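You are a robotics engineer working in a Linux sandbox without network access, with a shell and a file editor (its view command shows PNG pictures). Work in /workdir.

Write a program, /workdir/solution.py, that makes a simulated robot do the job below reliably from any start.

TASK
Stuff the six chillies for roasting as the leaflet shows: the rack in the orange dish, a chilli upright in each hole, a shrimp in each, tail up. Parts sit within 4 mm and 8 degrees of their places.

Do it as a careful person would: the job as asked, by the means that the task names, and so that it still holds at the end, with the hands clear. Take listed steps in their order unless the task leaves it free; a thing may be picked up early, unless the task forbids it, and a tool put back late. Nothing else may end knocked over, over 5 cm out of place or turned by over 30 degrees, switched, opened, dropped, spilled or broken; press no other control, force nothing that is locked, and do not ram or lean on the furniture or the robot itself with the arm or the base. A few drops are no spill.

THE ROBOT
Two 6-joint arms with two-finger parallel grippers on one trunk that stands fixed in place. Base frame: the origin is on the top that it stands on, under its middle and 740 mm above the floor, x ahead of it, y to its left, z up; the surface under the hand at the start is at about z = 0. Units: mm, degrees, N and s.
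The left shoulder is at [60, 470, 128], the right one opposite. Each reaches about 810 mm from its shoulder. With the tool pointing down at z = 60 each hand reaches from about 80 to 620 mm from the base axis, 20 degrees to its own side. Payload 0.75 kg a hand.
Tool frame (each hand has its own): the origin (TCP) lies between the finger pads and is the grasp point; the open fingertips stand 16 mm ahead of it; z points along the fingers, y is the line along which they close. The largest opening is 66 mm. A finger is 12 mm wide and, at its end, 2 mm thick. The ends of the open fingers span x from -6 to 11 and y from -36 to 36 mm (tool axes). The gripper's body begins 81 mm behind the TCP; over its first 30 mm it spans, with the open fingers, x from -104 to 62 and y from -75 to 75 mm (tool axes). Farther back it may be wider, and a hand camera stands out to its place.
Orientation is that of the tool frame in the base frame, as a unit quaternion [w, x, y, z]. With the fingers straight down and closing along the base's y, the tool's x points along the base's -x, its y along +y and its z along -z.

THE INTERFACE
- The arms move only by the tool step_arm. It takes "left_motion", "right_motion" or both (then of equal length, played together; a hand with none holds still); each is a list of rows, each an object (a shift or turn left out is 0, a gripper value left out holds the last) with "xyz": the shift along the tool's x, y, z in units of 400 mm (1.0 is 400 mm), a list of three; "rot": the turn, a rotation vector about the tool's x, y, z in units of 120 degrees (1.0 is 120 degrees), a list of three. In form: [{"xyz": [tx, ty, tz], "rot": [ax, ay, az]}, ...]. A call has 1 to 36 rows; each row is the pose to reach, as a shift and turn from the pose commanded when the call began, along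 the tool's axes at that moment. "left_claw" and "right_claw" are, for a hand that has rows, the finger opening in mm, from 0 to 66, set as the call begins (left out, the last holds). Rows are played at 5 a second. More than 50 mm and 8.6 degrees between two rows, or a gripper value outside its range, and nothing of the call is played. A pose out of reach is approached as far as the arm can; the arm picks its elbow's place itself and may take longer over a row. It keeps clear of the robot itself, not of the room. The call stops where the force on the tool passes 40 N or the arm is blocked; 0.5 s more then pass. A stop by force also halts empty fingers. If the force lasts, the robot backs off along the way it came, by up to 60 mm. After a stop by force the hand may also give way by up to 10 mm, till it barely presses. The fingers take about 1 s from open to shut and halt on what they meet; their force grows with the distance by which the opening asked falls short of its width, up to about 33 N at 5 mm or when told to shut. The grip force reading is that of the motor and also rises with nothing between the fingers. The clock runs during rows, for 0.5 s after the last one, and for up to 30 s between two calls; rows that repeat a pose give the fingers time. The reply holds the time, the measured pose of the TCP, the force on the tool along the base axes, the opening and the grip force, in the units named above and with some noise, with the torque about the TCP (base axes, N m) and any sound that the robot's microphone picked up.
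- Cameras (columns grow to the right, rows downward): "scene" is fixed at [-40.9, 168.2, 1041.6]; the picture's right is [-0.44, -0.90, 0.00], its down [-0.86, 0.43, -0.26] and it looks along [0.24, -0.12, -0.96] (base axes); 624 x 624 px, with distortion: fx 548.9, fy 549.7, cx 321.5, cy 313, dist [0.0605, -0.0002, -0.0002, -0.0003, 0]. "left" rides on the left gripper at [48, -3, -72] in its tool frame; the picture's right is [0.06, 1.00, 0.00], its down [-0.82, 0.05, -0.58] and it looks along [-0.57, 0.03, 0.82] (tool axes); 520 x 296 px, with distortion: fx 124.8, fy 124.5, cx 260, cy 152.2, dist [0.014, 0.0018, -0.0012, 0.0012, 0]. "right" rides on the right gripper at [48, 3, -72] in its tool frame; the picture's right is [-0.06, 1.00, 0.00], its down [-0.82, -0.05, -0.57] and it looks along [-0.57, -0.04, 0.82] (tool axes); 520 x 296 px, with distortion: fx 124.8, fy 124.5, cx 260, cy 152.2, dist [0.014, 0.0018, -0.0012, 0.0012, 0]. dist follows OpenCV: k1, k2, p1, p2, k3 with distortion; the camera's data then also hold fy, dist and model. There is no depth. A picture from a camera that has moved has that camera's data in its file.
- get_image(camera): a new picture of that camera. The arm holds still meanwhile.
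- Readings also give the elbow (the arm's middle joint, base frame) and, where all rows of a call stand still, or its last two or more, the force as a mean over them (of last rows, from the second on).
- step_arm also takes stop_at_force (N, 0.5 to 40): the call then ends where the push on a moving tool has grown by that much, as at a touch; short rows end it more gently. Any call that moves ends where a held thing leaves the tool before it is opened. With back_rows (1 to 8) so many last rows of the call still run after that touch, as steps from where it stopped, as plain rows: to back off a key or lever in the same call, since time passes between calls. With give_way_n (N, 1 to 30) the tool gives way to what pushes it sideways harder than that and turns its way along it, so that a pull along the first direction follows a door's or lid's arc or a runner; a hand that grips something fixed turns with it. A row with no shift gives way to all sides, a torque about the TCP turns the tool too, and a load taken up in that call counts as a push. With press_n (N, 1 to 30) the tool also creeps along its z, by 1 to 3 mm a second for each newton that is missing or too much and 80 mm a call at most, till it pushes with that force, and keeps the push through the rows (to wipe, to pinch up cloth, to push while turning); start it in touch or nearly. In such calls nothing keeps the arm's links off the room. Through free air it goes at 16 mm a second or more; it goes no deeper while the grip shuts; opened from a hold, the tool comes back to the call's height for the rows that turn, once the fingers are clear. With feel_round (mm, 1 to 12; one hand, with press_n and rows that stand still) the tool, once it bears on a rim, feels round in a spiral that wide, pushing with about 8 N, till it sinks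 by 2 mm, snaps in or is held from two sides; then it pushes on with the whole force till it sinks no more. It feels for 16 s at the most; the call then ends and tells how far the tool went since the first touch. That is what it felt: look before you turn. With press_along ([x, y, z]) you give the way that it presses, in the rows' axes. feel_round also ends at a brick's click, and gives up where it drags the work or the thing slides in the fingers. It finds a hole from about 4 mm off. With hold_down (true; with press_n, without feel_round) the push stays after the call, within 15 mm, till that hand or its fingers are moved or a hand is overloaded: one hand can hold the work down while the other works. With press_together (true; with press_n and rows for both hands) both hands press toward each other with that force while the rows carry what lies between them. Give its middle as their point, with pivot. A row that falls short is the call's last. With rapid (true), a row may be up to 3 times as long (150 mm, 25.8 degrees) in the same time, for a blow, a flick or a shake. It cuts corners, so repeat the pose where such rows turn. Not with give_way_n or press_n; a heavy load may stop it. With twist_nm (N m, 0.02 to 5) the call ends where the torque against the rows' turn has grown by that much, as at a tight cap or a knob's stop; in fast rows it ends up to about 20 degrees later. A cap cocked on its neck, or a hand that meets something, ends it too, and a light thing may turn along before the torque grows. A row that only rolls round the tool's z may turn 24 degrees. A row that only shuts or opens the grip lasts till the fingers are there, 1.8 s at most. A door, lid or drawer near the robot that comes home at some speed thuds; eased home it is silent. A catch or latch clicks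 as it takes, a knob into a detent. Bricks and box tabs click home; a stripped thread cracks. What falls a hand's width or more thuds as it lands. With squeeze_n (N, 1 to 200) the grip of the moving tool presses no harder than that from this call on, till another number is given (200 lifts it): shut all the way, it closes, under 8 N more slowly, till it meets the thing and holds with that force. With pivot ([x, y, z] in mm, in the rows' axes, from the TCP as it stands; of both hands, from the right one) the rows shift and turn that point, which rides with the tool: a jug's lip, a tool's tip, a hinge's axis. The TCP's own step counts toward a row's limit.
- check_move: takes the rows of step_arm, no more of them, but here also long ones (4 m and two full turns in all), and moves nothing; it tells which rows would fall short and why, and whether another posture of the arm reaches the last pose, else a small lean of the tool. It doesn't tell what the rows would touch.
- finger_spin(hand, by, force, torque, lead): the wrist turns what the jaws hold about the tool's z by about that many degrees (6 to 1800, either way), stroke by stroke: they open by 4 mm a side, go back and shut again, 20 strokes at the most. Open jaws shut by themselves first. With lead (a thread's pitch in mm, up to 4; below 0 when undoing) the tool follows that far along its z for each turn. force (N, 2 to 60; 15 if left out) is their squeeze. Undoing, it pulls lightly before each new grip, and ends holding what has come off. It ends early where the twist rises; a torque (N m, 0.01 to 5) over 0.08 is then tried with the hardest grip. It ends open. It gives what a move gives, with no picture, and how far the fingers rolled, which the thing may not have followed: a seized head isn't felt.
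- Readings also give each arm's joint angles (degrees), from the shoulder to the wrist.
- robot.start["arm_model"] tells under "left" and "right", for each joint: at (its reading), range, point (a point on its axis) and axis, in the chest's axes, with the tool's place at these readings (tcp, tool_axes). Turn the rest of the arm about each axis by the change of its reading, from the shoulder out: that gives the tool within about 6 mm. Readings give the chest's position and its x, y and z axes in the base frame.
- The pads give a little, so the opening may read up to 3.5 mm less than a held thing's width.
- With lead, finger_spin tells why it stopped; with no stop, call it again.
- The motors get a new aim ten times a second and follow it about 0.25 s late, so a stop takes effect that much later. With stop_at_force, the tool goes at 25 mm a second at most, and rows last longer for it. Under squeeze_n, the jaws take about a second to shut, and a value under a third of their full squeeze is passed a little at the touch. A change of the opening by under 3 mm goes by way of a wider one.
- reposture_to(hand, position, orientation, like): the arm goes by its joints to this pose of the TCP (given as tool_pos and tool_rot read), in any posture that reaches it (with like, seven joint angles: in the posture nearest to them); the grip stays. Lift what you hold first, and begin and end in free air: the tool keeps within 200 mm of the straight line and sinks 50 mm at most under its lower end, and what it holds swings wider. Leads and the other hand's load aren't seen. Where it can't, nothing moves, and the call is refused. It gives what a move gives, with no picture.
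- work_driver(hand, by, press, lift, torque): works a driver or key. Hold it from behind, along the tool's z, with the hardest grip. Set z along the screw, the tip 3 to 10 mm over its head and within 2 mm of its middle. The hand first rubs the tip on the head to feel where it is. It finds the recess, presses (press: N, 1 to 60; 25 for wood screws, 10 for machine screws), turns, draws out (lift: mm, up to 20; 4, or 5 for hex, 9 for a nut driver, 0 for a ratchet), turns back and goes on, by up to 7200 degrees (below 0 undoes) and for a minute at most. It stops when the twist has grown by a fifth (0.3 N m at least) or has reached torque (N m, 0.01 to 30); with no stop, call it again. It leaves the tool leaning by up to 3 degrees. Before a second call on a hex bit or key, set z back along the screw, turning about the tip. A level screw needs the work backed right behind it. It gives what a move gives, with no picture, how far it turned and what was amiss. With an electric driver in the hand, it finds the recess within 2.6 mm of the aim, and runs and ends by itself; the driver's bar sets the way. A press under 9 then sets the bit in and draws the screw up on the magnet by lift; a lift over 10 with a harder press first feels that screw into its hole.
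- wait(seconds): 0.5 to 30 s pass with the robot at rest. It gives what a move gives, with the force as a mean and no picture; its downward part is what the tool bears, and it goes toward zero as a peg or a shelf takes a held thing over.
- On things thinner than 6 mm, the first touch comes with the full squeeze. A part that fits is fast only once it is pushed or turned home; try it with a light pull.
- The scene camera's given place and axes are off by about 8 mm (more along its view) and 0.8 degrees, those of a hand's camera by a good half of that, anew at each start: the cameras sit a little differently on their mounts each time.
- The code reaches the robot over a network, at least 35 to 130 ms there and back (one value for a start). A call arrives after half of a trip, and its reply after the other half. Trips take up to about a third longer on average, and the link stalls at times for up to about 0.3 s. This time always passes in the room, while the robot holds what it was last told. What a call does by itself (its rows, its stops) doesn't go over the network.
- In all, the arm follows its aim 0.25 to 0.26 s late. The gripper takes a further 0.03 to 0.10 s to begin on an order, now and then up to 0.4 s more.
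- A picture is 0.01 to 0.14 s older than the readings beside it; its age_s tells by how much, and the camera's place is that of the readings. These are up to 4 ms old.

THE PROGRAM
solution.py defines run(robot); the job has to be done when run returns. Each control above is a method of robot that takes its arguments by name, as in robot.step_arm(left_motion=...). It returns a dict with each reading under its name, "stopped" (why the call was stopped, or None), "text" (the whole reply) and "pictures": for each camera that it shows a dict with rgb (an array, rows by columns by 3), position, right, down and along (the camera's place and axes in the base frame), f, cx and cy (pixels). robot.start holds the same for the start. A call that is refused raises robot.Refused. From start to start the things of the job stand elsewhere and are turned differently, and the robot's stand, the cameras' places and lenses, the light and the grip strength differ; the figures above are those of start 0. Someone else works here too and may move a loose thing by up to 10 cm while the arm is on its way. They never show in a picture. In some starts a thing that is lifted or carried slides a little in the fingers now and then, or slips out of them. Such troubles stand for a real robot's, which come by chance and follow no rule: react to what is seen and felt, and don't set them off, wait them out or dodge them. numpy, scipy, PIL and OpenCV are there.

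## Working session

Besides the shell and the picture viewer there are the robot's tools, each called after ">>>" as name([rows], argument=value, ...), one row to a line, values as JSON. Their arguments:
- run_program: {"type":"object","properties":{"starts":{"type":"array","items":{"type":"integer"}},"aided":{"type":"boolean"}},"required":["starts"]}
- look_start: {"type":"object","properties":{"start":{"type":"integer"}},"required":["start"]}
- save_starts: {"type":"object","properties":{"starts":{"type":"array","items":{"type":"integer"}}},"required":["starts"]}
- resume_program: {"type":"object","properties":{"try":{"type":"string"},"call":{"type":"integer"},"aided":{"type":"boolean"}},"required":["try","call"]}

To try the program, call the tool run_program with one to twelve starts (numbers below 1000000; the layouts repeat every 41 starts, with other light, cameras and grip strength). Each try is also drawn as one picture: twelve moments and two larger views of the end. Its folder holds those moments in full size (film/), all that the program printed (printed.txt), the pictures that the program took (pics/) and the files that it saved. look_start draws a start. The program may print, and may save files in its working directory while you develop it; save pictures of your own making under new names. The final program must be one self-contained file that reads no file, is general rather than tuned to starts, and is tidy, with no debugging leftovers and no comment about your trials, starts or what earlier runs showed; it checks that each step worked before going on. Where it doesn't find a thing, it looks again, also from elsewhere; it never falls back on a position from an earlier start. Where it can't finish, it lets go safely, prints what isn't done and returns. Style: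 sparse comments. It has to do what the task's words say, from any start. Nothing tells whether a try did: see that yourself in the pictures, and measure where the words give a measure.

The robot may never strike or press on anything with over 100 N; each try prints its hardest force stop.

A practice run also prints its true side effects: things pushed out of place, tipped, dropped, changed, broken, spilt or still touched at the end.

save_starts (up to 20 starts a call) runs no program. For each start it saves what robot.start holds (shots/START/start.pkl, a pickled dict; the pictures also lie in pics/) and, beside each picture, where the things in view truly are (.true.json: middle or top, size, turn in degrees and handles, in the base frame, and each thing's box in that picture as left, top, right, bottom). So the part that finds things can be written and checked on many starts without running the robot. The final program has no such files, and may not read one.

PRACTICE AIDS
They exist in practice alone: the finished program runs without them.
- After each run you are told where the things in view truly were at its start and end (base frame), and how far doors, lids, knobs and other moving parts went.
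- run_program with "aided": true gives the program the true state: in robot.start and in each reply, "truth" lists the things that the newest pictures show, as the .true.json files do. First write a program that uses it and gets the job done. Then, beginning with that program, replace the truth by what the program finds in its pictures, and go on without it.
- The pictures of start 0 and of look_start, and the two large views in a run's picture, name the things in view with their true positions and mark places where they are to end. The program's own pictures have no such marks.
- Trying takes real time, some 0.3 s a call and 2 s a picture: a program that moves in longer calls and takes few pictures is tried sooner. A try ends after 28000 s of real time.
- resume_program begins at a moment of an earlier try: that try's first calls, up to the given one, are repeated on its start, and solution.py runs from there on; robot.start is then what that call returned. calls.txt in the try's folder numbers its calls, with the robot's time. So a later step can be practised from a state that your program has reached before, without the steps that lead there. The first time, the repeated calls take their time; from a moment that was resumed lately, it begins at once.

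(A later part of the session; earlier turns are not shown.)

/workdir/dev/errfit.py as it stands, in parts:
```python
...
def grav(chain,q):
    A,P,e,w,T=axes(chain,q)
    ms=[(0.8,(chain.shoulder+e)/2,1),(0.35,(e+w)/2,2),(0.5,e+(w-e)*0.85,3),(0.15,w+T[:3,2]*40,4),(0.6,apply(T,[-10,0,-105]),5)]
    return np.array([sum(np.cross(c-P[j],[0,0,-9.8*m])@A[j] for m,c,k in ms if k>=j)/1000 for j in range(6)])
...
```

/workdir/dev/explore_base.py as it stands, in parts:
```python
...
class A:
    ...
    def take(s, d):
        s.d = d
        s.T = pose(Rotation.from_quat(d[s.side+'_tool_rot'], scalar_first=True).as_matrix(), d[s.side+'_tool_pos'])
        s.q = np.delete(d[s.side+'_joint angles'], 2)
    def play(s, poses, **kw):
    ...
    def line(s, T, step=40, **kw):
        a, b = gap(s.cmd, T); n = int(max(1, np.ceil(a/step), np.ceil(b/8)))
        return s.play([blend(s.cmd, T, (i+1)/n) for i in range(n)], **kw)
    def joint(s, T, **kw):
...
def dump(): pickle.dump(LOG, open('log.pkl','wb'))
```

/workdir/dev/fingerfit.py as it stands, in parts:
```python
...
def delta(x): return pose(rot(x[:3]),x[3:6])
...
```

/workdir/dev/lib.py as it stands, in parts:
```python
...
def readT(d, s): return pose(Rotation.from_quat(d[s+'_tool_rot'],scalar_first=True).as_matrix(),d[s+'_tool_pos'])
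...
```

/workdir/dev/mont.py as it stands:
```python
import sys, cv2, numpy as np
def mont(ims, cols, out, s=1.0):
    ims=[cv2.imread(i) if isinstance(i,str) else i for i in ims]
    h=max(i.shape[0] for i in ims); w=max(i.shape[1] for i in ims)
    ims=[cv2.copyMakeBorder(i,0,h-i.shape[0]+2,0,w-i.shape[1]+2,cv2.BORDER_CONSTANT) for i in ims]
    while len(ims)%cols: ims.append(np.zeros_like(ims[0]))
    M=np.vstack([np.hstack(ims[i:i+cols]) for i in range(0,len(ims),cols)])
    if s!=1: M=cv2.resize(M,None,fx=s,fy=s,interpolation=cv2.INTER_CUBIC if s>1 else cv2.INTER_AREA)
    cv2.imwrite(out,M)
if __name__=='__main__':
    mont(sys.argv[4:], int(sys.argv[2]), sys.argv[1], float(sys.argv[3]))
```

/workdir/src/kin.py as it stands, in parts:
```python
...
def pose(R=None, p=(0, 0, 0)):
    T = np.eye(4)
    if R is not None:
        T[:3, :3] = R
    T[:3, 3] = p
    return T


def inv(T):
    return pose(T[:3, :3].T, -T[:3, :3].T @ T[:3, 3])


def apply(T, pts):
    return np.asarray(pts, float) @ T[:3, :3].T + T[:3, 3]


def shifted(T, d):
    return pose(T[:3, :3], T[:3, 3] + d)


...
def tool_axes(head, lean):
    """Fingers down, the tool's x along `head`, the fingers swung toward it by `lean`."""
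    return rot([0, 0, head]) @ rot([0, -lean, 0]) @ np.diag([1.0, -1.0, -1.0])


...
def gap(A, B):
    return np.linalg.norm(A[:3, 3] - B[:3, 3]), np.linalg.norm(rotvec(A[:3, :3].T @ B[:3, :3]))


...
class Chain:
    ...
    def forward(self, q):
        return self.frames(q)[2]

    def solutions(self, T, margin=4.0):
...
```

```bash
cd /workdir && cat dev/explore_base.py dev/lib.py dev/fingerfit.py
```

```text
import pickle
LOG = []
class A:
    def __init__(s, robot, side):
        s.r, s.side, s.chain = robot, side, Chain(side)
        s.take(robot.start); s.cmd = s.T.copy()
    def take(s, d):
        s.d = d
        s.T = pose(Rotation.from_quat(d[s.side+'_tool_rot'], scalar_first=True).as_matrix(), d[s.side+'_tool_pos'])
        s.q = np.delete(d[s.side+'_joint angles'], 2)
    def play(s, poses, **kw):
        for i in range(0, len(poses), 36):
            part = poses[i:i+36]
            rows = []
            for P in part:
                D = inv(s.cmd) @ P
                rows.append({'xyz': (D[:3,3]/400).tolist(), 'rot': (rotvec(D[:3,:3])/120).tolist()})
            t0=time.time()
            d = s.r.step_arm(**{s.side+'_motion': rows}, **kw)
            s.cmd = part[-1].copy(); s.take(d)
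            LOG.append(('step', s.side, s.cmd.copy(), d))
            pass
            if d['stopped']: print(d['text']); return d
        return d
    def line(s, T, step=40, **kw):
        a, b = gap(s.cmd, T); n = int(max(1, np.ceil(a/step), np.ceil(b/8)))
        return s.play([blend(s.cmd, T, (i+1)/n) for i in range(n)], **kw)
    def joint(s, T, **kw):
        sol = s.chain.solutions(T)
        if not sol: print('no ik', T[:3,3]); return None
        q1 = min(sol, key=lambda q: np.abs(q-s.q).sum()); q0 = s.q
        dense = [s.chain.forward(q0+(q1-q0)*u) for u in np.linspace(0,1,200)]
        out=[]; last=s.cmd; lq=0
        for i,P in enumerate(dense):
            a,b=gap(last,P)
            if a>38 or b>7 or np.abs(q1-q0).max()*(i-lq)/199>10: out.append(P); last=P; lq=i
        out.append(T)

        return s.play(out, **kw)
    def claw(s, w, n=5):
        return s.play([s.cmd]*n, **{s.side+'_claw': w})
    def pic(s, cam=None, tag=''):
        t0=time.time()
        d = s.r.get_image(camera=cam or s.side)
        LOG.append(('pic', cam or s.side, tag, d))

        return d
def things(d, name): return [t for t in d['truth'] if t['name']==name]
def dump(): pickle.dump(LOG, open('log.pkl','wb'))
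import pickle, sys, glob, json, os
sys.path.insert(0,'/workdir/dev')
from mont import mont
exec(open('/workdir/src/kin.py').read())
np.set_printoptions(precision=2, suppress=True, linewidth=200)
def readT(d, s): return pose(Rotation.from_quat(d[s+'_tool_rot'],scalar_first=True).as_matrix(),d[s+'_tool_pos'])
def camT(p):
    R=np.array([p['right'],p['down'],p['along']]).T
    return pose(Rotation.from_matrix(R).as_matrix(),p['position'])
def shots(run):
    LOG=pickle.load(open(f'/workdir/runs/{run}/log.pkl','rb')); out=[]; last=None; truth=None
    for e in LOG:
        if e[0]=='start': truth=e[3]['truth']; last=e[3]
        if e[0]=='step': last=e[3]
        if e[0]=='pic' and e[1]!='scene':
            s=e[1]; out.append(dict(side=s,tag=e[2],pic=e[3]['pictures'][s],T=readT(last,s),q=np.delete(last[s+'_joint angles'],2),opening=last[s+'_opening'],truth=truth,now=e[3].get('truth'),d=last))
    return out
def bgr(a): return np.ascontiguousarray(a[...,::-1])
def zoom(rgb,x0,x1,y0,y1,s): return cv2.resize(bgr(rgb[y0:y1,x0:x1]),None,fx=s,fy=s,interpolation=cv2.INTER_CUBIC)
exec(open('/workdir/src/vision.py').read())
def rectify(sh,C,Tobj,z,hx,hy,res):
    xs=np.arange(-hx,hx,res); ys=np.arange(hy,-hy,-res)
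    P=np.stack([*np.meshgrid(xs,ys),np.full((len(ys),len(xs)),z)],-1)
    px=sh.project(apply(inv(C)@Tobj,P)).astype(np.float32)
    return bgr(np.clip(cv2.remap(sh.rgb,px,None,cv2.INTER_CUBIC),0,255).astype(np.uint8))
def grid(im,hx,hy,res,step=20):
    for x in range(-int(hx)//step*step+step,int(hx),step):
        cv2.line(im,(int((x+hx)/res),0),(int((x+hx)/res),8),(0,0,0),1); cv2.putText(im,str(x),(int((x+hx)/res)-10,20),0,0.35,(0,0,0))
    for y in range(-int(hy)//step*step+step,int(hy),step):
        cv2.line(im,(0,int((hy-y)/res)),(8,int((hy-y)/res)),(0,0,0),1); cv2.putText(im,str(y),(10,int((hy-y)/res)+4),0,0.35,(0,0,0))
    return im
def tpose(t): return flat_pose(t['centre'][0],t['centre'][1],t['yaw'])
def named(tr,n): return [t for t in tr if t['name']==n]
exec(open('/workdir/dev/lib.py').read())
def delta(x): return pose(rot(x[:3]),x[3:6])
cams=[]
for i in range(40):
    d=pickle.load(open(f'shots/{i}/start.pkl','rb'))
    for s in('left','right'): cams.append(dict(side=s,name=f'{i}{s}',pics=[(Shot(d['pictures'][s]),66.0)],M=inv(readT(d,s))@camT(d['pictures'][s])))
for r in(0,3,9,38):
    for s in shots(f'005_start{r}'):
        if s['tag'].startswith('claw'): cams[r*2+(s['side']=='right')]['pics'].append((Shot(s['pic']),s['opening']))
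MOUNT={}
for s in('left','right'):
    Ms=[c['M'] for c in cams if c['side']==s]
    MOUNT[s]=pose(Rotation.from_matrix([M[:3,:3] for M in Ms]).mean().as_matrix(),np.mean([M[:3,3] for M in Ms],0)); print(s,MOUNT[s][:3,3],rotvec(MOUNT[s][:3,:3]))
def lines(g,o):
    xa,xb,y0,xc,yc,xd,yd,ya=g; out=[]
    for s in(1,-1):
        P=lambda x,y,z: np.array([x,s*(o/2+y),z])
        A,B,C,A2,D=P(xa,y0,16),P(xb,y0,16),P(xc,yc,-44),P(xa,ya,16),P(xd,yd,-24)
        for a,b,u in((A,B,np.linspace(.25,.75,4)),(B,C,np.linspace(.06,.95,22)),(D,A2,np.linspace(.1,.92,16))):
            out.append(np.stack([a+(b-a)*u[:,None],np.tile(unit(b-a)*s,(len(u),1))],1))
    return np.vstack(out)
def proj(sh,C,W):
    Ci=inv(C); p=sh.project(apply(Ci,W[:,0])); t=unit(sh.project(apply(Ci,W[:,0]+0.5*W[:,1]))-p+1e-9)
    return p,t[:,::-1]*[1,-1]
g=np.array([6,-6,0,-12,0,12,22,2.])
sh=cams[7]['pics'][0][0]; C=MOUNT['right']@delta(np.r_[0,0,0,-1,4,-.5])
man=[(66,0,(306.7,121)),(66,0,(304.3,132.3)),(66,1,(304.3,132.3)),(66,1,(360,248)),(66,2,(390,135.7)),(66,2,(308,121)),(22,1,(308,253)),(22,2,(350.7,143.7)),(22,0,(277.3,122))]
def f(g):
    r=[]
    for o,k,p in man:
        P,n=proj(sh,C,lines(g,o)[[2,15,34][k]][None]); r.append((P[0]-p)@n[0])
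    return np.r_[r,(g-[6,-6,0,-12,0,12,22,2.])*.05]
g=least_squares(f,g).x; print(g,f(g)[:9])
def bright(sh): return np.sqrt(np.minimum(sh.soft.max(axis=2),140))
for c in cams:
    sh,o=c['pics'][0]; W=lines(g,o); B=cv2.GaussianBlur(bright(sh),(0,0),1.5); rng=np.random.default_rng(0)
    def score(x):
        p,n=proj(sh,MOUNT[c['side']]@delta(np.r_[0,0,0,x]),W); return (sample(B,p-2*n)-sample(B,p+2*n)).sum()
    mu=np.zeros(3); cov=np.diag([25,25,49.])
    for it in range(6):
        X=rng.multivariate_normal(mu,cov,150); E=X[np.argsort([-score(x) for x in X])[:12]]; mu=E.mean(0); cov=np.cov(E.T)*1.3+np.eye(3)*.02
    c['x']=np.r_[0,0,0,mu]
from scipy.sparse import lil_matrix
for reach in(5,3,2,2,2):
    obs=[]
    for k,c in enumerate(cams):
        for sh,o in c['pics']:
            W=lines(g,o); p,n=proj(sh,MOUNT[c['side']]@delta(c['x']),W); off,con=find_edges(sh.soft.mean(axis=2),p,-n,reach,True)
            ok=(con>14)&sh.inside(p,4)
            if o<10: ok&=(np.arange(len(p))%42>=26)
            obs.append((k,sh,o,p-off[:,None]*n,n,ok))
    def f(x):
        g=x[:8]; X=x[8:].reshape(-1,6); r=[]
        for k,sh,o,t,n,ok in obs: r.append((((sh.project(apply(inv(MOUNT[cams[k]['side']]@delta(X[k])),lines(g,o)[:,0]))-t)*n).sum(1))[ok]/0.3)
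        return np.r_[np.concatenate(r),(X/[.3,.3,.3,3,3,6]).ravel(),(g-[6,-6,0,-12,0,12,22,2.])*.05]
    x0=np.r_[g,np.concatenate([c['x'] for c in cams])]; n=len(f(x0)); Sp=lil_matrix((n,len(x0))); i=0; Sp[:,:8]=1
    for k,sh,o,t,nn,ok in obs: Sp[i:i+ok.sum(),8+6*k:14+6*k]=1; i+=ok.sum()
    for j in range(len(x0)-8): Sp[i+j,8+j]=1
    r=least_squares(f,x0,jac_sparsity=Sp,loss='soft_l1',max_nfev=12,x_scale='jac'); g=r.x[:8]
    for c,x in zip(cams,r.x[8:].reshape(-1,6)): c['x']=x
    print(reach,g,'mad px',np.median(abs(r.fun[:i]))*.3*1.48,i)
X=r.x[8:].reshape(-1,6); print(X.mean(0),X.std(0),abs(X).max(0))
for r_ in(0,3,9,38): print(r_,X[2*r_],X[2*r_+1])
ims=[]
for k in(6,7,18,77):
    for sh,o in cams[k]['pics'][1::2]:
        im=zoom(sh.rgb.astype(np.uint8),130,390,100,296,2)
        for p in proj(sh,MOUNT[cams[k]['side']]@delta(cams[k]['x']),lines(g,o))[0]: cv2.circle(im,tuple(((p-[130,100]+.5)*2-.5).round().astype(int)),1,(255,255,0),-1)
        ims.append(im)
mont(ims[:6],3,'v/a.png'); pickle.dump((g,{c['name']:c['x'] for c in cams},MOUNT),open('dev/finger.pkl','wb'))
```

```bash
cd /workdir && cat dev/ba.py dev/errfit.py dev/ba2.py dev/e2.py
```

```text
exec(open('/workdir/dev/lib.py').read())
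def models(g):
    rx,ry,rz,px,py,hr,dx,dy,dz,bx,by,cx,cy=g
    rack=np.vstack([segment([-rx+2,s*ry,rz],[rx-2,s*ry,rz],6)[:29] if False else np.stack([np.c_[np.linspace(-88,88,30),np.full(30,s*ry),np.full(30,rz)],np.tile([1,0,0],(30,1))],1) for s in(-1,1)]
        +[np.stack([np.c_[np.full(6,s*rx),t*np.linspace(28,54,6),np.full(6,rz)],np.tile([0,1,0],(6,1))],1) for s in(-1,1) for t in(-1,1)]
        +[arc([i*px,j*py/2,rz],hr) for i in(-1,0,1) for j in(-1,1)])
    def rect(hx,hy,z,ux,uy):
        return np.vstack([np.stack([np.c_[np.full(len(uy),s*hx),uy,np.full(len(uy),z)],np.tile([0,s,0],(len(uy),1))],1) for s in(-1,1)]+[np.stack([np.c_[ux,np.full(len(ux),s*hy),np.full(len(ux),z)],np.tile([-s,0,0],(len(ux),1))],1) for s in(-1,1)])
    dish=np.vstack([rect(dx,dy,dz,np.linspace(-84,84,30),np.r_[np.linspace(-54,-34,5),np.linspace(34,54,5)])])
    sb=rect(bx,by,8,np.linspace(-115,115,30),np.linspace(-105,105,30))
    cb=rect(cx,cy,8,np.linspace(-115,115,30),np.linspace(-110,110,30))
    return {'chilli rack':rack,'roasting dish':dish,'shrimp board':sb,'chilli board':cb}
G0=np.array([93,58,43,56,56,15,98,67,26,125,120,125,120.])
def fingermask(sh):
    v=sh.soft.max(axis=2); sat=v-sh.soft.min(axis=2)
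    dark=((v<45)|((v<95)&(sat<18))).astype(np.uint8); dark[:118]=0
    n,lab=cv2.connectedComponents(cv2.morphologyEx(dark,cv2.MORPH_OPEN,np.ones((3,3))))
    keep=np.isin(lab,[l for l in np.unique(lab[-3:]) if l])
    return cv2.dilate(keep.astype(np.uint8),np.ones((9,9))).astype(np.float32)
def world(M,poses,C):
    out=[];ids=[]
    for k,(n,m) in enumerate(M.items()):
        T=poses[n]; P=apply(T,m[:,0]); t=m[:,1]@T[:3,:3].T
        ok=np.ones(len(P),bool)
        if n!='chilli rack':
            o=np.cross(t,UP); ok=((C[:3,3]-P)*o).sum(1)<(0 if n!='shrimp board' else 1e9)
        out.append(np.stack([P,t],1)); ids.append(np.where(ok,k,-1))
    return np.vstack(out),np.concatenate(ids)
def proj(sh,C,W):
    Ci=inv(C); p=sh.project(apply(Ci,W[:,0])); t=unit(sh.project(apply(Ci,W[:,0]+0.5*W[:,1]))-p+1e-9)
    return p,t[:,::-1]*[1,-1]
def delta(x): return pose(rot(x[:3]),x[3:6])
def visible(sh,C,W,ids,mask):
    p,n=proj(sh,C,W); Pc=apply(inv(C),W[:,0])
    return (ids>=0)&sh.inside(p,4)&(sample(mask,p)<0.5)&(Pc[:,2]>0.35*np.linalg.norm(Pc,axis=1))
def coarse(sh,C,W,ids,mask):
    gx=cv2.Sobel(cv2.GaussianBlur(sh.rgb,(0,0),1.2),-1,1,0)/8; gy=cv2.Sobel(cv2.GaussianBlur(sh.rgb,(0,0),1.2),-1,0,1)/8
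    J=np.dstack([(gx*gx).sum(2),(gx*gy).sum(2),(gy*gy).sum(2)])*(1-mask)[...,None]
    ok=visible(sh,C,W,ids,mask); W=W[ok][::2]
    rng=np.random.default_rng(0); mu=np.zeros(6); sd=np.array([3,3,3,6,6,8.])
    def score(x):
        p,n=proj(sh,C@delta(x),W); j=sample(J,p)
        e=np.sqrt(np.maximum(j[:,0]*n[:,0]**2+2*j[:,1]*n[:,0]*n[:,1]+j[:,2]*n[:,1]**2,0))
        return (np.minimum(e,14)*sh.inside(p)).sum()
    cov=np.diag(sd**2)
    for it in range(7):
        X=rng.multivariate_normal(mu,cov,300 if it else 900); s=np.array([score(x) for x in X]); E=X[np.argsort(-s)[:20]]
        mu=E.mean(0); cov=np.cov(E.T)*1.2+np.diag((sd*0.04)**2)
    return C@delta(E[0])
def refine(sh,C,W,ids,mask,reaches=(5,3,2,2)):
    for r in reaches:
        ok=visible(sh,C,W,ids,mask); w=W[ok]; p,n=proj(sh,C,w); off,c=find_edges(sh.soft,p,n,r); tgt=p+off[:,None]*n; good=c>0.06
        f=lambda x: np.r_[(((sh.project(apply(inv(C@delta(x)),w[:,0]))-tgt)*n).sum(1))[good],x*0.02]
        s=least_squares(f,np.zeros(6),loss='cauchy',f_scale=r/4); C=C@delta(s.x)
    res=s.fun[:-6]; cov=np.linalg.inv(s.jac.T@s.jac)
    return C,np.flatnonzero(ok)[good],tgt[good],n[good],res,np.sqrt(np.diag(cov))
def overlay(sh,C,W,ok,s=2,col=(255,0,0)):
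    im=cv2.resize(bgr(sh.rgb.astype(np.uint8)),None,fx=s,fy=s,interpolation=cv2.INTER_CUBIC)
    for p in proj(sh,C,W[ok])[0]: cv2.circle(im,tuple(((p+0.5)*s-0.5).round().astype(int)),1,col,-1)
    return im
if __name__=='__main__':
    run=sys.argv[1]; S=shots(run); M=models(G0); out=[]; ims=[]
    for s in S:
        if s['tag'] not in('view','claw66'): continue
        sh=Shot(s['pic']); poses={n:tpose(named(s['truth'],n)[0]) for n in M}; mask=fingermask(sh)
        W,ids=world(M,poses,sh.given)
        C=coarse(sh,sh.given,W,ids,mask); C,idx,tgt,n,res,sd=refine(sh,C,W,ids,mask)
        D=inv(sh.given)@C
        print(s['side'],s['q'],'rot',rotvec(D[:3,:3]),'t',D[:3,3],'inl',(abs(res)<0.7).sum(),len(res),'sd',sd[[0,3,5]])
        s.update(C=C,idx=idx,tgt=tgt,n=n,res=res,sd=sd); out.append(s)
        ims.append(overlay(sh,C,W,visible(sh,C,W,ids,mask),1))
    pickle.dump(out,open(f'/workdir/dev/{run}.pkl','wb')); mont(ims[::3][:15],3,f'/workdir/v/{run}.png')
exec(open('/workdir/dev/ba.py').read().split("if __name__")[0])
def axes(chain,q):
    a=np.asarray(q,float)*chain.signs
    R1=rot([0,0,a[0]]); e,w,T=chain.frames(q); R3=R1@rot([0,a[1]+a[2]-90,0]); R4=R3@rot([a[3],0,0])
    A=np.array([UP,R1[:,1],R1[:,1],R3[:,0],R4[:,1],T[:3,2]]); P=np.array([chain.shoulder,chain.shoulder,e,w,w,w])
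    return A,P,e,w,T
def grav(chain,q):
    A,P,e,w,T=axes(chain,q)
    ms=[(0.8,(chain.shoulder+e)/2,1),(0.35,(e+w)/2,2),(0.5,e+(w-e)*0.85,3),(0.15,w+T[:3,2]*40,4),(0.6,apply(T,[-10,0,-105]),5)]
    return np.array([sum(np.cross(c-P[j],[0,0,-9.8*m])@A[j] for m,c,k in ms if k>=j)/1000 for j in range(6)])
def design(chain,q,C):
    A,P,e,w,T=axes(chain,q); R=C[:3,:3]
    J=np.vstack([(A@R).T,(np.cross(A,C[:3,3]-P)@R).T*np.pi/180])
    return J
if __name__=='__main__':
  for run in ['005_start0','005_start3','005_start9','005_start38']:
    S=pickle.load(open(f'dev/{run}.pkl','rb'))
    for side in('left','right'):
        ch=Chain(side); V=[s for s in S if s['side']==side and (abs(s['res'])<0.7).mean()>0.72 and (abs(s['res'])<0.7).sum()>80]
        for s in V:
            G=camT(s['pic']); D=inv(G)@s['C']; s['y']=np.r_[rotvec(D[:3,:3]),D[:3,3]]; s['J']=design(ch,s['q'],G); s['g']=grav(ch,s['q'])
        for name in ('off','sag','sag+lash'):
            def pred(x,s):
                dq=x[:6]+(x[12:18]*s['g'] if name!='off' else 0)+(x[18:24]*np.tanh(s['g']/0.05) if name=='sag+lash' else 0)
                return s['J']@dq+x[6:12]
            pr=np.r_[[3]*6,.5,.5,.5,4,4,6,[1]*6,[1]*6]
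            f=lambda x: np.r_[np.concatenate([(pred(x,s)-s['y'])/np.hypot(s['sd']*0.7,[.15,.15,.15,.7,.7,.7]) for s in V]),x/pr]
            r=least_squares(f,np.zeros(24),loss='soft_l1'); E=np.array([pred(r.x,s)-s['y'] for s in V])
            print(run,side,len(V),name,'mad',np.median(abs(E),0)*1.48,'off',r.x[:6],'mount',r.x[6:12],*(['sag',r.x[13:18]] if name!='off' else []),*(['lash',r.x[19:24]] if name=='sag+lash' else []))
exec(open('/workdir/dev/errfit.py').read().split("if __name__=='__main__':\n  for")[0])
gf,FX,MOUNT=pickle.load(open('/workdir/dev/finger.pkl','rb'))
RUNS=sys.argv[1:] or ['005_start0','005_start3','005_start9','005_start38']
NAMES=list(models(G0))
def fingerpoly(sh,M,o):
    m=np.zeros(sh.rgb.shape[:2],np.float32)
    for s in(1,-1):
        P=lambda x,y,z:[x,s*(o/2+y),z]
        pts=np.array([P(-0.7,0,16),P(9.5,0,16),P(19.5,22,-34)]); p=sh.project(apply(inv(M),pts)); c=sh.project(apply(inv(M),[P(-22.8,6.1,-44)]))[0]
        far=p[2]+[s*400,0]; low=p[0]+(c-p[0])*3
        cv2.fillPoly(m,[np.array([p[0],p[1],p[2],far,[far[0],400],low]).round().astype(np.int32)],1)
    m[255:]=1
    return cv2.dilate(m,np.ones((7,7)))
NG=13+5+3+6
state=dict(g=np.r_[G0,np.zeros(14)]); views=[]
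idx={}; n=NG
for run in RUNS:
    S=[s for s in shots(run) if s['tag'] in('view','claw66')]; old=pickle.load(open(f'dev/{run}.pkl','rb')); r=int(run.split('start')[1])
    for k,nm in enumerate(NAMES):
        t=named(S[0]['truth'],nm)[0]; idx[run,nm]=n; state[run,nm]=np.array([*t['centre'][:2],t['yaw']]); n+=3
    for side in('left','right'):
        ch=Chain(side); V=[s for s in old if s['side']==side and (abs(s['res'])<0.7).mean()>0.72 and (abs(s['res'])<0.7).sum()>80]
        for s in V:
            G=camT(s['pic']); D=inv(G)@s['C']; s['y']=np.r_[rotvec(D[:3,:3]),D[:3,3]]; s['J']=design(ch,s['q'],G)
        fx=FX[f'{r}{side}']
        f=lambda x: np.r_[np.concatenate([(s['J']@x+fx-s['y'])/np.hypot(s['sd']*0.7,[.15,.15,.15,.7,.7,.7]) for s in V]),x/3]
        idx[run,side]=n; state[run,side]=np.r_[least_squares(f,np.zeros(6),loss='soft_l1').x,fx]; n+=12
        for s in S:
            if s['side']==side:
                s['sh']=Shot(s['pic']); s['mask']=fingerpoly(s['sh'],MOUNT[side]@delta(fx),66); s['run']=run; s['ch']=ch; s['fx']=fx
                T=s['sh'].given@inv(MOUNT[side]); s['q']=min(ch.solutions(T,-3),key=lambda q:abs(q-s['q']).sum()) if ch.solutions(T,-3) else s['q']
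                s['grav']=grav(ch,s['q']); s['e']=np.zeros(6); views.append(s)
    state[run,'prior']={nm:state[run,nm].copy() for nm in NAMES}
def campose(s):
    x=state[s['run'],s['side']]; g=state['g']; dq=x[:6]+np.r_[0,g[13:18]]*s['grav']+s['e']
    return s['ch'].forward(s['q']+dq*s['ch'].signs)@MOUNT[s['side']]@delta(x[6:])
ESD=np.array([.25,.25,.25,.5,.5,.5])
for it,reach in enumerate((6,4,3,3,2,2,2,2)):
    N=n+6*len(views); H=np.zeros((N,N)); b=np.zeros(N); g=state['g']; M=models(g[:13]); dM=[models(g[:13]+0.1*e) for e in np.eye(13)]; allr=[]
    for v,s in enumerate(views):
        run=s['run']; sh=s['sh']; C=campose(s); poses={nm:flat_pose(*state[run,nm]) for nm in NAMES}
        W,ids=world(M,poses,C); ok=visible(sh,C,W,ids,s['mask']); Pc=apply(inv(C),W[:,0]); ok&=np.linalg.norm(Pc,axis=1)<480
        p,nn=proj(sh,C,W); off,c=find_edges(sh.soft,p,nn,reach); ok&=c>0.08
        r=-off[ok]; Pc=Pc[ok]; a=np.c_[nn[ok]*sh.focal/Pc[:,2:],-(nn[ok]*sh.focal*Pc[:,:2]).sum(1)/Pc[:,2]**2]; aw=a@C[:3,:3].T
        Jc=np.c_[np.cross(a,Pc)*np.pi/180,-a]; Jq=Jc@design(s['ch'],s['q'],C)
        cols=list(range(18))+list(range(idx[run,s['side']],idx[run,s['side']]+12))+list(range(n+6*v,n+6*v+6))
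        J=[np.array([((world(m,poses,C)[0][ok,0]-W[ok,0])*aw).sum(1)/0.1 for m in dM]).T,(Jq*s['grav'])[:,1:],Jq,Jc,Jq]
        for k,nm in enumerate(NAMES):
            J.append((ids[ok]==k)[:,None]*np.c_[aw[:,:2],(np.cross(UP,W[ok,0]-poses[nm][:3,3])*aw).sum(1)*np.pi/180]); cols+=list(range(idx[run,nm],idx[run,nm]+3))
        J=np.hstack(J); w=1/(1+(r/(reach/5))**2)/0.6**2
        H[np.ix_(cols,cols)]+=J.T@(J*w[:,None]); b[cols]-=J.T@(w*r); allr.append(r); s['r']=r; s['ids']=ids[ok]; s['C']=C
        k=np.arange(n+6*v,n+6*v+6); H[k,k]+=1/ESD**2; b[k]-=s['e']/ESD**2
    def prior(k,val,sd): H[k,k]+=1/sd**2; b[k]-=val/sd**2
    for j in range(13): prior(j,g[j]-G0[j],0.3 if j in(8,9,10,11,12) else 3)
    for j in range(13,NG): prior(j,g[j],2)
    for run in RUNS:
        for nm in NAMES:
            for j in range(3): prior(idx[run,nm]+j,state[run,nm][j]-state[run,'prior'][nm][j],0.3)
        for side in('left','right'):
            x=state[run,side]; k=idx[run,side]; fx=FX[f"{int(run.split('start')[1])}{side}"]
            for j in range(6): prior(k+j,x[j],4)
            for j in range(3): prior(k+6+j,x[6+j]-fx[j],0.3)
            for j in range(3):
                r=x[9+j]-fx[3+j]-g[18+j]; kk=[k+9+j,18+j]; Jv=np.array([1,-1]); H[np.ix_(kk,kk)]+=np.outer(Jv,Jv)/0.5**2; b[kk]-=Jv*r/0.25
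    d=np.linalg.solve(H,b); state['g']=g+d[:NG]
    for key,k in idx.items(): state[key]=state[key]+d[k:k+len(state[key])]
    for v,s in enumerate(views): s['e']=s['e']+d[n+6*v:n+6*v+6]
    print(reach,'mad',round(np.median(abs(np.concatenate(allr)))*1.48,3),'geo',state['g'][:13],'sag',state['g'][13:18],'foff',state['g'][18:21])
E=np.array([s['e'] for s in views]); print('view residual joints sd',E.std(0))
D=np.array([design(s['ch'],s['q'],s['C'])@s['e'] for s in views]); print('as camera twist',D.std(0),abs(D).max(0))
for run in RUNS:
    for side in('left','right'): print(run,side,state[run,side],state[run,side][6:]-FX[f"{int(run.split('start')[1])}{side}"])
    print('   ',[state[run,nm]-state[run,'prior'][nm] for nm in NAMES])
for k,nm in enumerate(NAMES):
    r=np.concatenate([s['r'][s['ids']==k] for s in views]); print(nm,len(r),np.median(r),np.median(abs(r))*1.48)
pickle.dump((state,[{k:s[k] for k in('run','side','q','e','C','grav','pic','r','truth')} for s in views]),open('dev/ba2.pkl','wb'))
import json
def run(robot):
    L, R = A(robot,'left'), A(robot,'right')
    rng=np.random.default_rng(int(robot.start['left_tool_pos'][0]*10))
    try:
        tr={}
        for t in robot.start['truth']: tr.setdefault(t['name'],[]).append(t)
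        LOG.append(('start','','',robot.start))
        dish=np.array(tr['roasting dish'][0]['centre']); rack=np.array(tr['chilli rack'][0]['centre'])
        R.joint(pose(tool_axes(180,0),[300,-470,220]))
        for arm,other,items in ((L,R,'hollow chilli'),(R,L,'whole shrimp')):
            s=1 if arm is L else -1
            board=np.mean([t['centre'] for t in tr[items]],axis=0)
            arm.joint(pose(tool_axes(180,0),[board[0],board[1],170]))
            for w in (66,44,22,0):
                arm.claw(w); arm.pic(tag=f'claw{w}')
            arm.claw(66)
            n=0
            for k in range(4000):
                tgt=[board,dish,(dish+rack)/2][min(2,n//8)]+np.r_[rng.normal(size=2)*25,0]
                head=rng.uniform(0,360); lean=rng.uniform(-40,40)
                Rm=tool_axes(head,lean)@rot([rng.normal()*6,0,0])
                z=rng.uniform(85,150) if n<8 else rng.uniform(115,170)
                view=Rm@unit([-0.25,0,1]); 
                p=tgt-view*(z-tgt[2])/-view[2]
                T=pose(Rm,p)
                if apply(T,[[-104,0,-100],[0,75,-90],[0,-75,-90],[0,0,-200]])[:,0].max()>470: continue
                if np.hypot(*apply(T,[0,0,-150])[:2])<220: continue
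                sol=[q for q in arm.chain.solutions(T,12) if q[4]>15 and abs(q[3])<100]
                if not sol or np.abs(sol[0]-arm.q)[3:].max()>110: continue
                path=[arm.chain.forward(arm.q+(sol[0]-arm.q)*u) for u in np.linspace(0,1,20)]
                pts=np.vstack([apply(P,[[0,0,16],[-104,0,-96],[62,0,-72],[0,75,-81],[0,-75,-81]]) for P in path])
                if pts[:,2].min()<(62 if n<8 else 88) or pts[:,0].max()>490: continue
                arm.joint(T); arm.play([arm.cmd]*2); arm.pic(tag='view'); n+=1
                if n>=22: break
            arm.line(shifted(arm.cmd,[0,0,60]))
            arm.joint(pose(tool_axes(180,0),[300,470*s,220]))
        L.pic('scene')
    finally:
        dump()
```

View /workdir/start0/pics/000_scene.png

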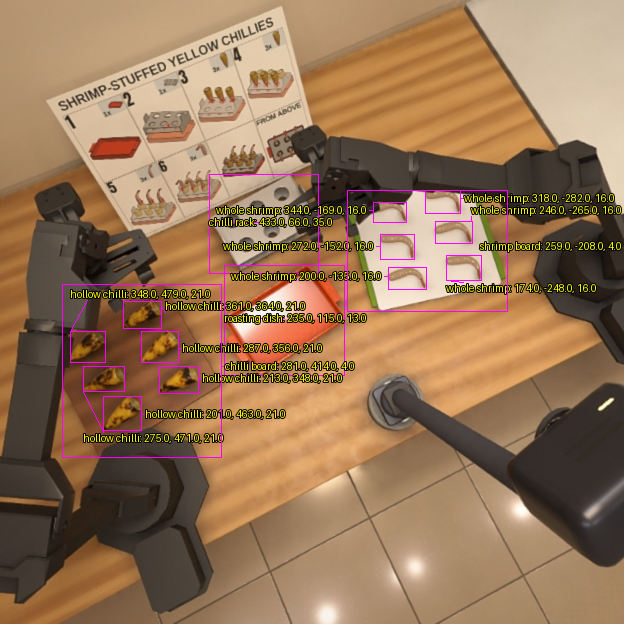

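```bash
cd /workdir && ls v runs/005_start0 runs/005_start0/pics | head -80; cat shots/0/pics/*right*.true.json | head -60; cat dev/t.py; cat dev/mont.py
```

```text
runs/005_start0:
calls.txt
film
film.png
log.pkl
pics
printed.txt
solution.py

runs/005_start0/pics:
000_left.json
000_left.png
000_right.json
000_right.png
000_scene.json
000_scene.png
005_left.json
005_left.png
007_left.json
007_left.png
009_left.json
009_left.png
012_left.json
012_left.png
017_left.json
017_left.png
020_left.json
020_left.png
024_left.json
024_left.png
028_left.json
028_left.png
031_left.json
031_left.png
035_left.json
035_left.png
038_left.json
038_left.png
042_left.json
042_left.png
046_left.json
046_left.png
049_left.json
049_left.png
053_left.json
053_left.png
056_left.json
056_left.png
060_left.json
060_left.png
064_left.json
064_left.png
067_left.json
067_left.png
071_left.json
071_left.png
075_left.json
075_left.png
078_left.json
078_left.png
082_left.json
082_left.png
086_left.json
086_left.png
090_left.json
090_left.png
093_left.json
093_left.png
099_right.json
099_right.png
101_right.json
101_right.png
104_right.json
104_right.png
106_right.json
106_right.png
111_right.json
111_right.png
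114_right.json
114_right.png
{"time_s": 0.0, "things": [{"name": "roasting dish", "centre": [235.0, 115.0, 13.0], "size": [228.0, 134.0, 26.0], "yaw": -82.0, "tilt": 0, "foot_top_z": [0.0, 26.0], "box": [274, -9, 458, 108]}, {"name": "chilli rack", "centre": [433.0, 66.0, 35.0], "size": [186.0, 116.0, 70.0], "yaw": -85.0, "tilt": 0, "foot_top_z": [0.0, 70.0], "box": [259, 133, 351, 182]}, {"name": "hollow chilli", "centre": [201.0, 463.0, 21.0], "size": [34.0, 33.0, 72.0], "yaw": -141.0, "tilt": 81, "foot_top_z": [-6.0, 47.0]}, {"name": "whole shrimp", "centre": [200.0, -135.0, 16.0], "size": [53.0, 17.0, 64.0], "yaw": 175.0, "tilt": 92, "foot_top_z": [6.0, 25.0], "box": [160, 4, 212, 57]}, {"name": "hollow chilli", "centre": [213.0, 348.0, 21.0], "size": [34.0, 33.0, 72.0], "yaw": -155.0, "tilt": 81, "foot_top_z": [-6.0, 47.0], "box": [498, -12, 563, 35]}, {"name": "whole shrimp", "centre": [174.0, -248.0, 16.0], "size": [53.0, 17.0, 64.0], "yaw": 161.0, "tilt": 92, "foot_top_z": [6.0, 25.0], "box": [72, -8, 135, 42]}, {"name": "hollow chilli", "centre": [275.0, 471.0, 21.0], "size": [34.0, 33.0, 72.0], "yaw": -158.0, "tilt": 81, "foot_top_z": [-6.0, 47.0]}, {"name": "whole shrimp", "centre": [272.0, -152.0, 16.0], "size": [53.0, 17.0, 64.0], "yaw": 158.0, "tilt": 92, "foot_top_z": [6.0, 25.0], "box": [175, 64, 210, 106]}, {"name": "hollow chilli", "centre": [287.0, 356.0, 21.0], "size": [34.0, 33.0, 72.0], "yaw": -144.0, "tilt": 81, "foot_top_z": [-6.0, 47.0], "box": [453, 68, 526, 98]}, {"name": "whole shrimp", "centre": [246.0, -265.0, 16.0], "size": [53.0, 17.0, 64.0], "yaw": 172.0, "tilt": 92, "foot_top_z": [6.0, 25.0], "box": [96, 49, 151, 90]}, {"name": "hollow chilli", "centre": [348.0, 479.0, 21.0], "size": [34.0, 33.0, 72.0], "yaw": -142.0, "tilt": 81, "foot_top_z":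 [-6.0, 47.0], "box": [500, 106, 552, 129]}, {"name": "whole shrimp", "centre": [344.0, -169.0, 16.0], "size": [53.0, 17.0, 64.0], "yaw": 174.0, "tilt": 92, "foot_top_z": [6.0, 25.0], "box": [179, 111, 213, 135]}, {"name": "hollow chilli", "centre": [361.0, 364.0, 21.0], "size": [34.0, 33.0, 72.0], "yaw": -153.0, "tilt": 81, "foot_top_z": [-6.0, 47.0], "box": [429, 116, 480, 135]}, {"name": "whole shrimp", "centre": [318.0, -282.0, 16.0], "size": [53.0, 17.0, 64.0], "yaw": 163.0, "tilt": 92, "foot_top_z": [6.0, 25.0], "box": [118, 96, 159, 128]}, {"name": "shrimp board", "centre": [259.0, -208.0, 4.0], "size": [274.0, 240.0, 8.0], "yaw": -103.0, "tilt": 0, "foot_top_z": [0.0, 8.0], "box": [42, -10, 242, 145]}, {"name": "chilli board", "centre": [281.0, 414.0, 4.0], "size": [250.0, 240.0, 8.0], "yaw": -84.0, "tilt": 0, "foot_top_z": [0.0, 8.0], "box": [403, -20, 564, 142]}]}exec(open('/workdir/dev/ba2.py').read().split("NG=13")[0])
state,V=pickle.load(open('dev/ba2.pkl','rb'))
rng=np.random.default_rng(0)
def U(a,b,n=60): return rng.uniform(a,b,(n,3))
D={}; 
for s in V:
    sh=Shot(s['pic']); mask=fingerpoly(sh,MOUNT[s['side']]@delta(state[s['run'],s['side']][6:]),66)
    F=np.dstack([np.log((sh.soft[...,0]+8)/(sh.soft[...,1]+8)),np.log((sh.soft[...,1]+8)/(sh.soft[...,2]+8)),np.log(sh.soft[...,1]+8)])
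    P=lambda n: flat_pose(*state[s['run'],n])
    reg={'rack':apply(P('chilli rack'),np.vstack([U([-80,-10,42],[80,10,42])])),'dishfloor':apply(P('roasting dish'),U([-60,-35,2],[60,35,2])),
      'dishrim':apply(P('roasting dish'),np.vstack([U([-80,64,20],[80,64,23]),U([-80,-64,20],[80,-64,23])])),
      'white':apply(P('shrimp board'),U([-10,-100,8],[10,100,8])),'green':apply(P('shrimp board'),np.vstack([U([130,-90,7],[132,90,7]),U([-132,-90,7],[-130,90,7])])),'brown':apply(P('chilli board'),U([-8,-100,8],[8,100,8])),
      'shrimp':np.vstack([apply(tpose(t),U([-20,-25,16],[-16,5,16],10)) for t in named(s['truth'],'whole shrimp')]),
      'tail':np.vstack([apply(tpose(t),U([12,28,15],[20,28,15],10)) for t in named(s['truth'],'whole shrimp')]),
      'chilli':np.vstack([apply(tpose(t),np.outer(rng.uniform(-20,15,10),[.41,.91,.16])+[0,0,21]+rng.normal(size=(10,3))*2) for t in named(s['truth'],'hollow chilli')])}
    f=F[::3,::3][(mask[::3,::3]==0)]; w=f[(f[:,0]>0.15)&(f[:,0]<0.55)&(f[:,1]>0.45)&(f[:,1]<1.1)]; wood=np.median(w,0); D.setdefault('woodref',[]).append(np.r_[wood,0,0,0][None])
    for k,pts in reg.items():
        Pc=apply(inv(s['C']),pts); p=sh.project(Pc); ok=sh.inside(p)&(sample(mask,p)<.5)&(Pc[:,2]>0.45*np.linalg.norm(Pc,axis=1))&(np.linalg.norm(Pc,axis=1)<330)
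        v=sample(F,p[ok]); D.setdefault(k,[]).append(np.c_[v,v-wood])
    D.setdefault('wood',[]).append(np.c_[w,w-wood][::30])
for k,v in D.items():
    v=np.vstack(v); q=np.percentile(v,[5,25,50,75,95],axis=0); print(f'{k:10s}',len(v),'r',q[:,0],'b',q[:,1],'| r',q[:,3],'b',q[:,4],'l',q[[0,2,4],5])
import sys, cv2, numpy as np
def mont(ims, cols, out, s=1.0):
    ims=[cv2.imread(i) if isinstance(i,str) else i for i in ims]
    h=max(i.shape[0] for i in ims); w=max(i.shape[1] for i in ims)
    ims=[cv2.copyMakeBorder(i,0,h-i.shape[0]+2,0,w-i.shape[1]+2,cv2.BORDER_CONSTANT) for i in ims]
    while len(ims)%cols: ims.append(np.zeros_like(ims[0]))
    M=np.vstack([np.hstack(ims[i:i+cols]) for i in range(0,len(ims),cols)])
    if s!=1: M=cv2.resize(M,None,fx=s,fy=s,interpolation=cv2.INTER_CUBIC if s>1 else cv2.INTER_AREA)
    cv2.imwrite(out,M)
if __name__=='__main__':
    mont(sys.argv[4:], int(sys.argv[2]), sys.argv[1], float(sys.argv[3]))
```

```bash
cd /workdir && cat > dev/fric.py <<'EOF'
exec(open('/workdir/dev/errfit.py').read().split("if __name__=='__main__':\n  for")[0])
for run in ['005_start0','005_start3','005_start9','005_start38']:
    LOG=pickle.load(open(f'runs/{run}/log.pkl','rb'))
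    for side in('left','right'):
        ch=Chain(side); st=[e for e in LOG if e[0]=='start'][0][3]; qs=[np.delete(st[side+'_joint angles'],2)]; cm=[readT(st,side)]
        for e in LOG:
            if e[0]=='step' and e[1]==side:
                q=np.delete(e[3][side+'_joint angles'],2)
                if gap(e[2],cm[-1])[0]<1e-6 and len(qs)>1: qs[-1]=q
                else: qs.append(q); cm.append(e[2])
        qs=np.array(qs); G=np.array([grav(ch,q) for q in qs])*ch.signs; D=np.tanh(np.diff(qs,axis=0,prepend=qs[:1])/1.0)
        def ik(T,q): return min(ch.solutions(T,-5),key=lambda s:abs(s-q).sum())
        def f(x):
            X=cm[0]@delta(x[:6])@inv(cm[0])
            E=np.array([ik(X@c,q)-q for c,q in zip(cm,qs)])
            return np.r_[((E-x[6:12]*G-x[12:18]*D-x[18:24]*D*abs(G))[1:]/0.1).ravel(),x[:6]/[1,1,1,5,5,5],x[6:12]/1,x[18:24]/.3]
        r=least_squares(f,np.zeros(24),loss='soft_l1'); E=r.fun[:-18].reshape(-1,6)*.1
        print(run,side,len(qs),'X',r.x[:6],'k',r.x[7:12],'d',r.x[12:18],'dl',r.x[19:23],'mad',np.median(abs(E),0)*1.48)
print(G.min(0),G.max(0))
EOF
python3 dev/fric.py
```

```text
005_start0 left 26 X [ 0.26 -0.79  0.03 -0.19 -0.54 -4.76] k [-0.14 -0.13 -0.61 -0.69 -0.02] d [0.13 0.12 0.02 0.1  0.12 0.28] dl [ 0.08  0.1   0.19 -0.02] mad [0.13 0.16 0.14 0.11 0.22 0.26]
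005_start0 right 13 X [ -1.17  -0.47   0.27   1.1   -1.11 -10.16] k [-0.2   0.   -2.25  0.64  0.01] d [0.25 1.04 0.24 0.03 0.24 0.34] dl [-0.07  0.04  0.04 -0.04] mad [0.03 0.15 0.13 0.16 0.15 0.38]Traceback (most recent call last):
  File "/workdir/dev/fric.py", line 17, in <module>
    r=least_squares(f,np.zeros(24),loss='soft_l1'); E=r.fun[:-18].reshape(-1,6)*.1
    return func(*args, **kwargs)
    vector_fun = VectorFunction(
        fun_wrapped,
    ...<6 lines>...
        workers=workers
    )
    self._update_fun()
    ~~~~~~~~~~~~~~~~^^
    self.f = self.fun_wrapped(xp_copy(self.x))
             ~~~~~~~~~~~~~~~~^^^^^^^^^^^^^^^^^
    return np.atleast_1d(self.fun(x))
                         ~~~~~~~~^^^
    return self.f(x, *self.args, **self.kwargs)
           ~~~~~~^^^^^^^^^^^^^^^^^^^^^^^^^^^^^^
  File "/workdir/dev/fric.py", line 15, in f
    E=np.array([ik(X@c,q)-q for c,q in zip(cm,qs)])
                ~~^^^^^^^
  File "/workdir/dev/fric.py", line 12, in ik
    def ik(T,q): return min(ch.solutions(T,-5),key=lambda s:abs(s-q).sum())
                        ~~~^^^^^^^^^^^^^^^^^^^^^^^^^^^^^^^^^^^^^^^^^^^^^^^^
ValueError: min() iterable argument is empty
```

```bash
cd /workdir && cat > dev/e3.py <<'EOF'
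def run(robot):
    L, R = A(robot,'left'), A(robot,'right')
    rng=np.random.default_rng(int(robot.start['left_tool_pos'][0]*10))
    LOG.append(('start','','',robot.start))
    try:
        for arm in (R,L):
            s=1 if arm is L else -1
            T=pose(tool_axes(180,0),arm.T[:3,3]+[0,0,10])
            t0=time.time()
            d=robot.reposture_to(hand=arm.side,position=T[:3,3].tolist(),orientation=Rotation.from_matrix(T[:3,:3]).as_quat(scalar_first=True).tolist(),like=list(arm.d[arm.side+'_joint angles']))
            print(time.time()-t0,d['text']); arm.take(d); arm.cmd=T; LOG.append(('step',arm.side,T.copy(),d))
            n=0
            for k in range(4000):
                head=rng.uniform(0,360); lean=rng.uniform(-55,55)
                T=pose(tool_axes(head,lean),[rng.uniform(150,380),s*rng.uniform(0 if arm is R else 50,450),rng.uniform(130,200)])
                if apply(T,[[-104,0,-100],[0,75,-90],[0,-75,-90],[0,0,-200]])[:,0].max()>440: continue
                if np.hypot(*apply(T,[0,0,-150])[:2])<220: continue
                sol=[q for q in arm.chain.solutions(T,12) if q[4]>15 and abs(q[3])<100]
                if not sol or np.abs(sol[0]-arm.q)[3:].max()>110: continue
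                path=[arm.chain.forward(arm.q+(sol[0]-arm.q)*u) for u in np.linspace(0,1,20)]
                pts=np.vstack([apply(P,[[0,0,16],[-104,0,-96],[62,0,-72],[0,75,-81],[0,-75,-81]]) for P in path])
                if pts[:,2].min()<100 or pts[:,0].max()>460: continue
                arm.joint(T); arm.play([arm.cmd]*2)
                q=sol[0].copy()
                for size in (1.5,1.5,0.4,0.4,3,0.2):
                    q=q+rng.choice([-1,1],6)*size*rng.uniform(.6,1.2,6)
                    arm.line(arm.chain.forward(q))
                n+=1
                if n>=6: break
            arm.line(shifted(arm.cmd,[0,0,30]))
            arm.joint(pose(tool_axes(180,0),[300,470*s,220]))
    finally:
        dump()
EOF
cat src/kin.py dev/explore_base.py dev/e3.py > solution.py
```

```text
(no output)
```

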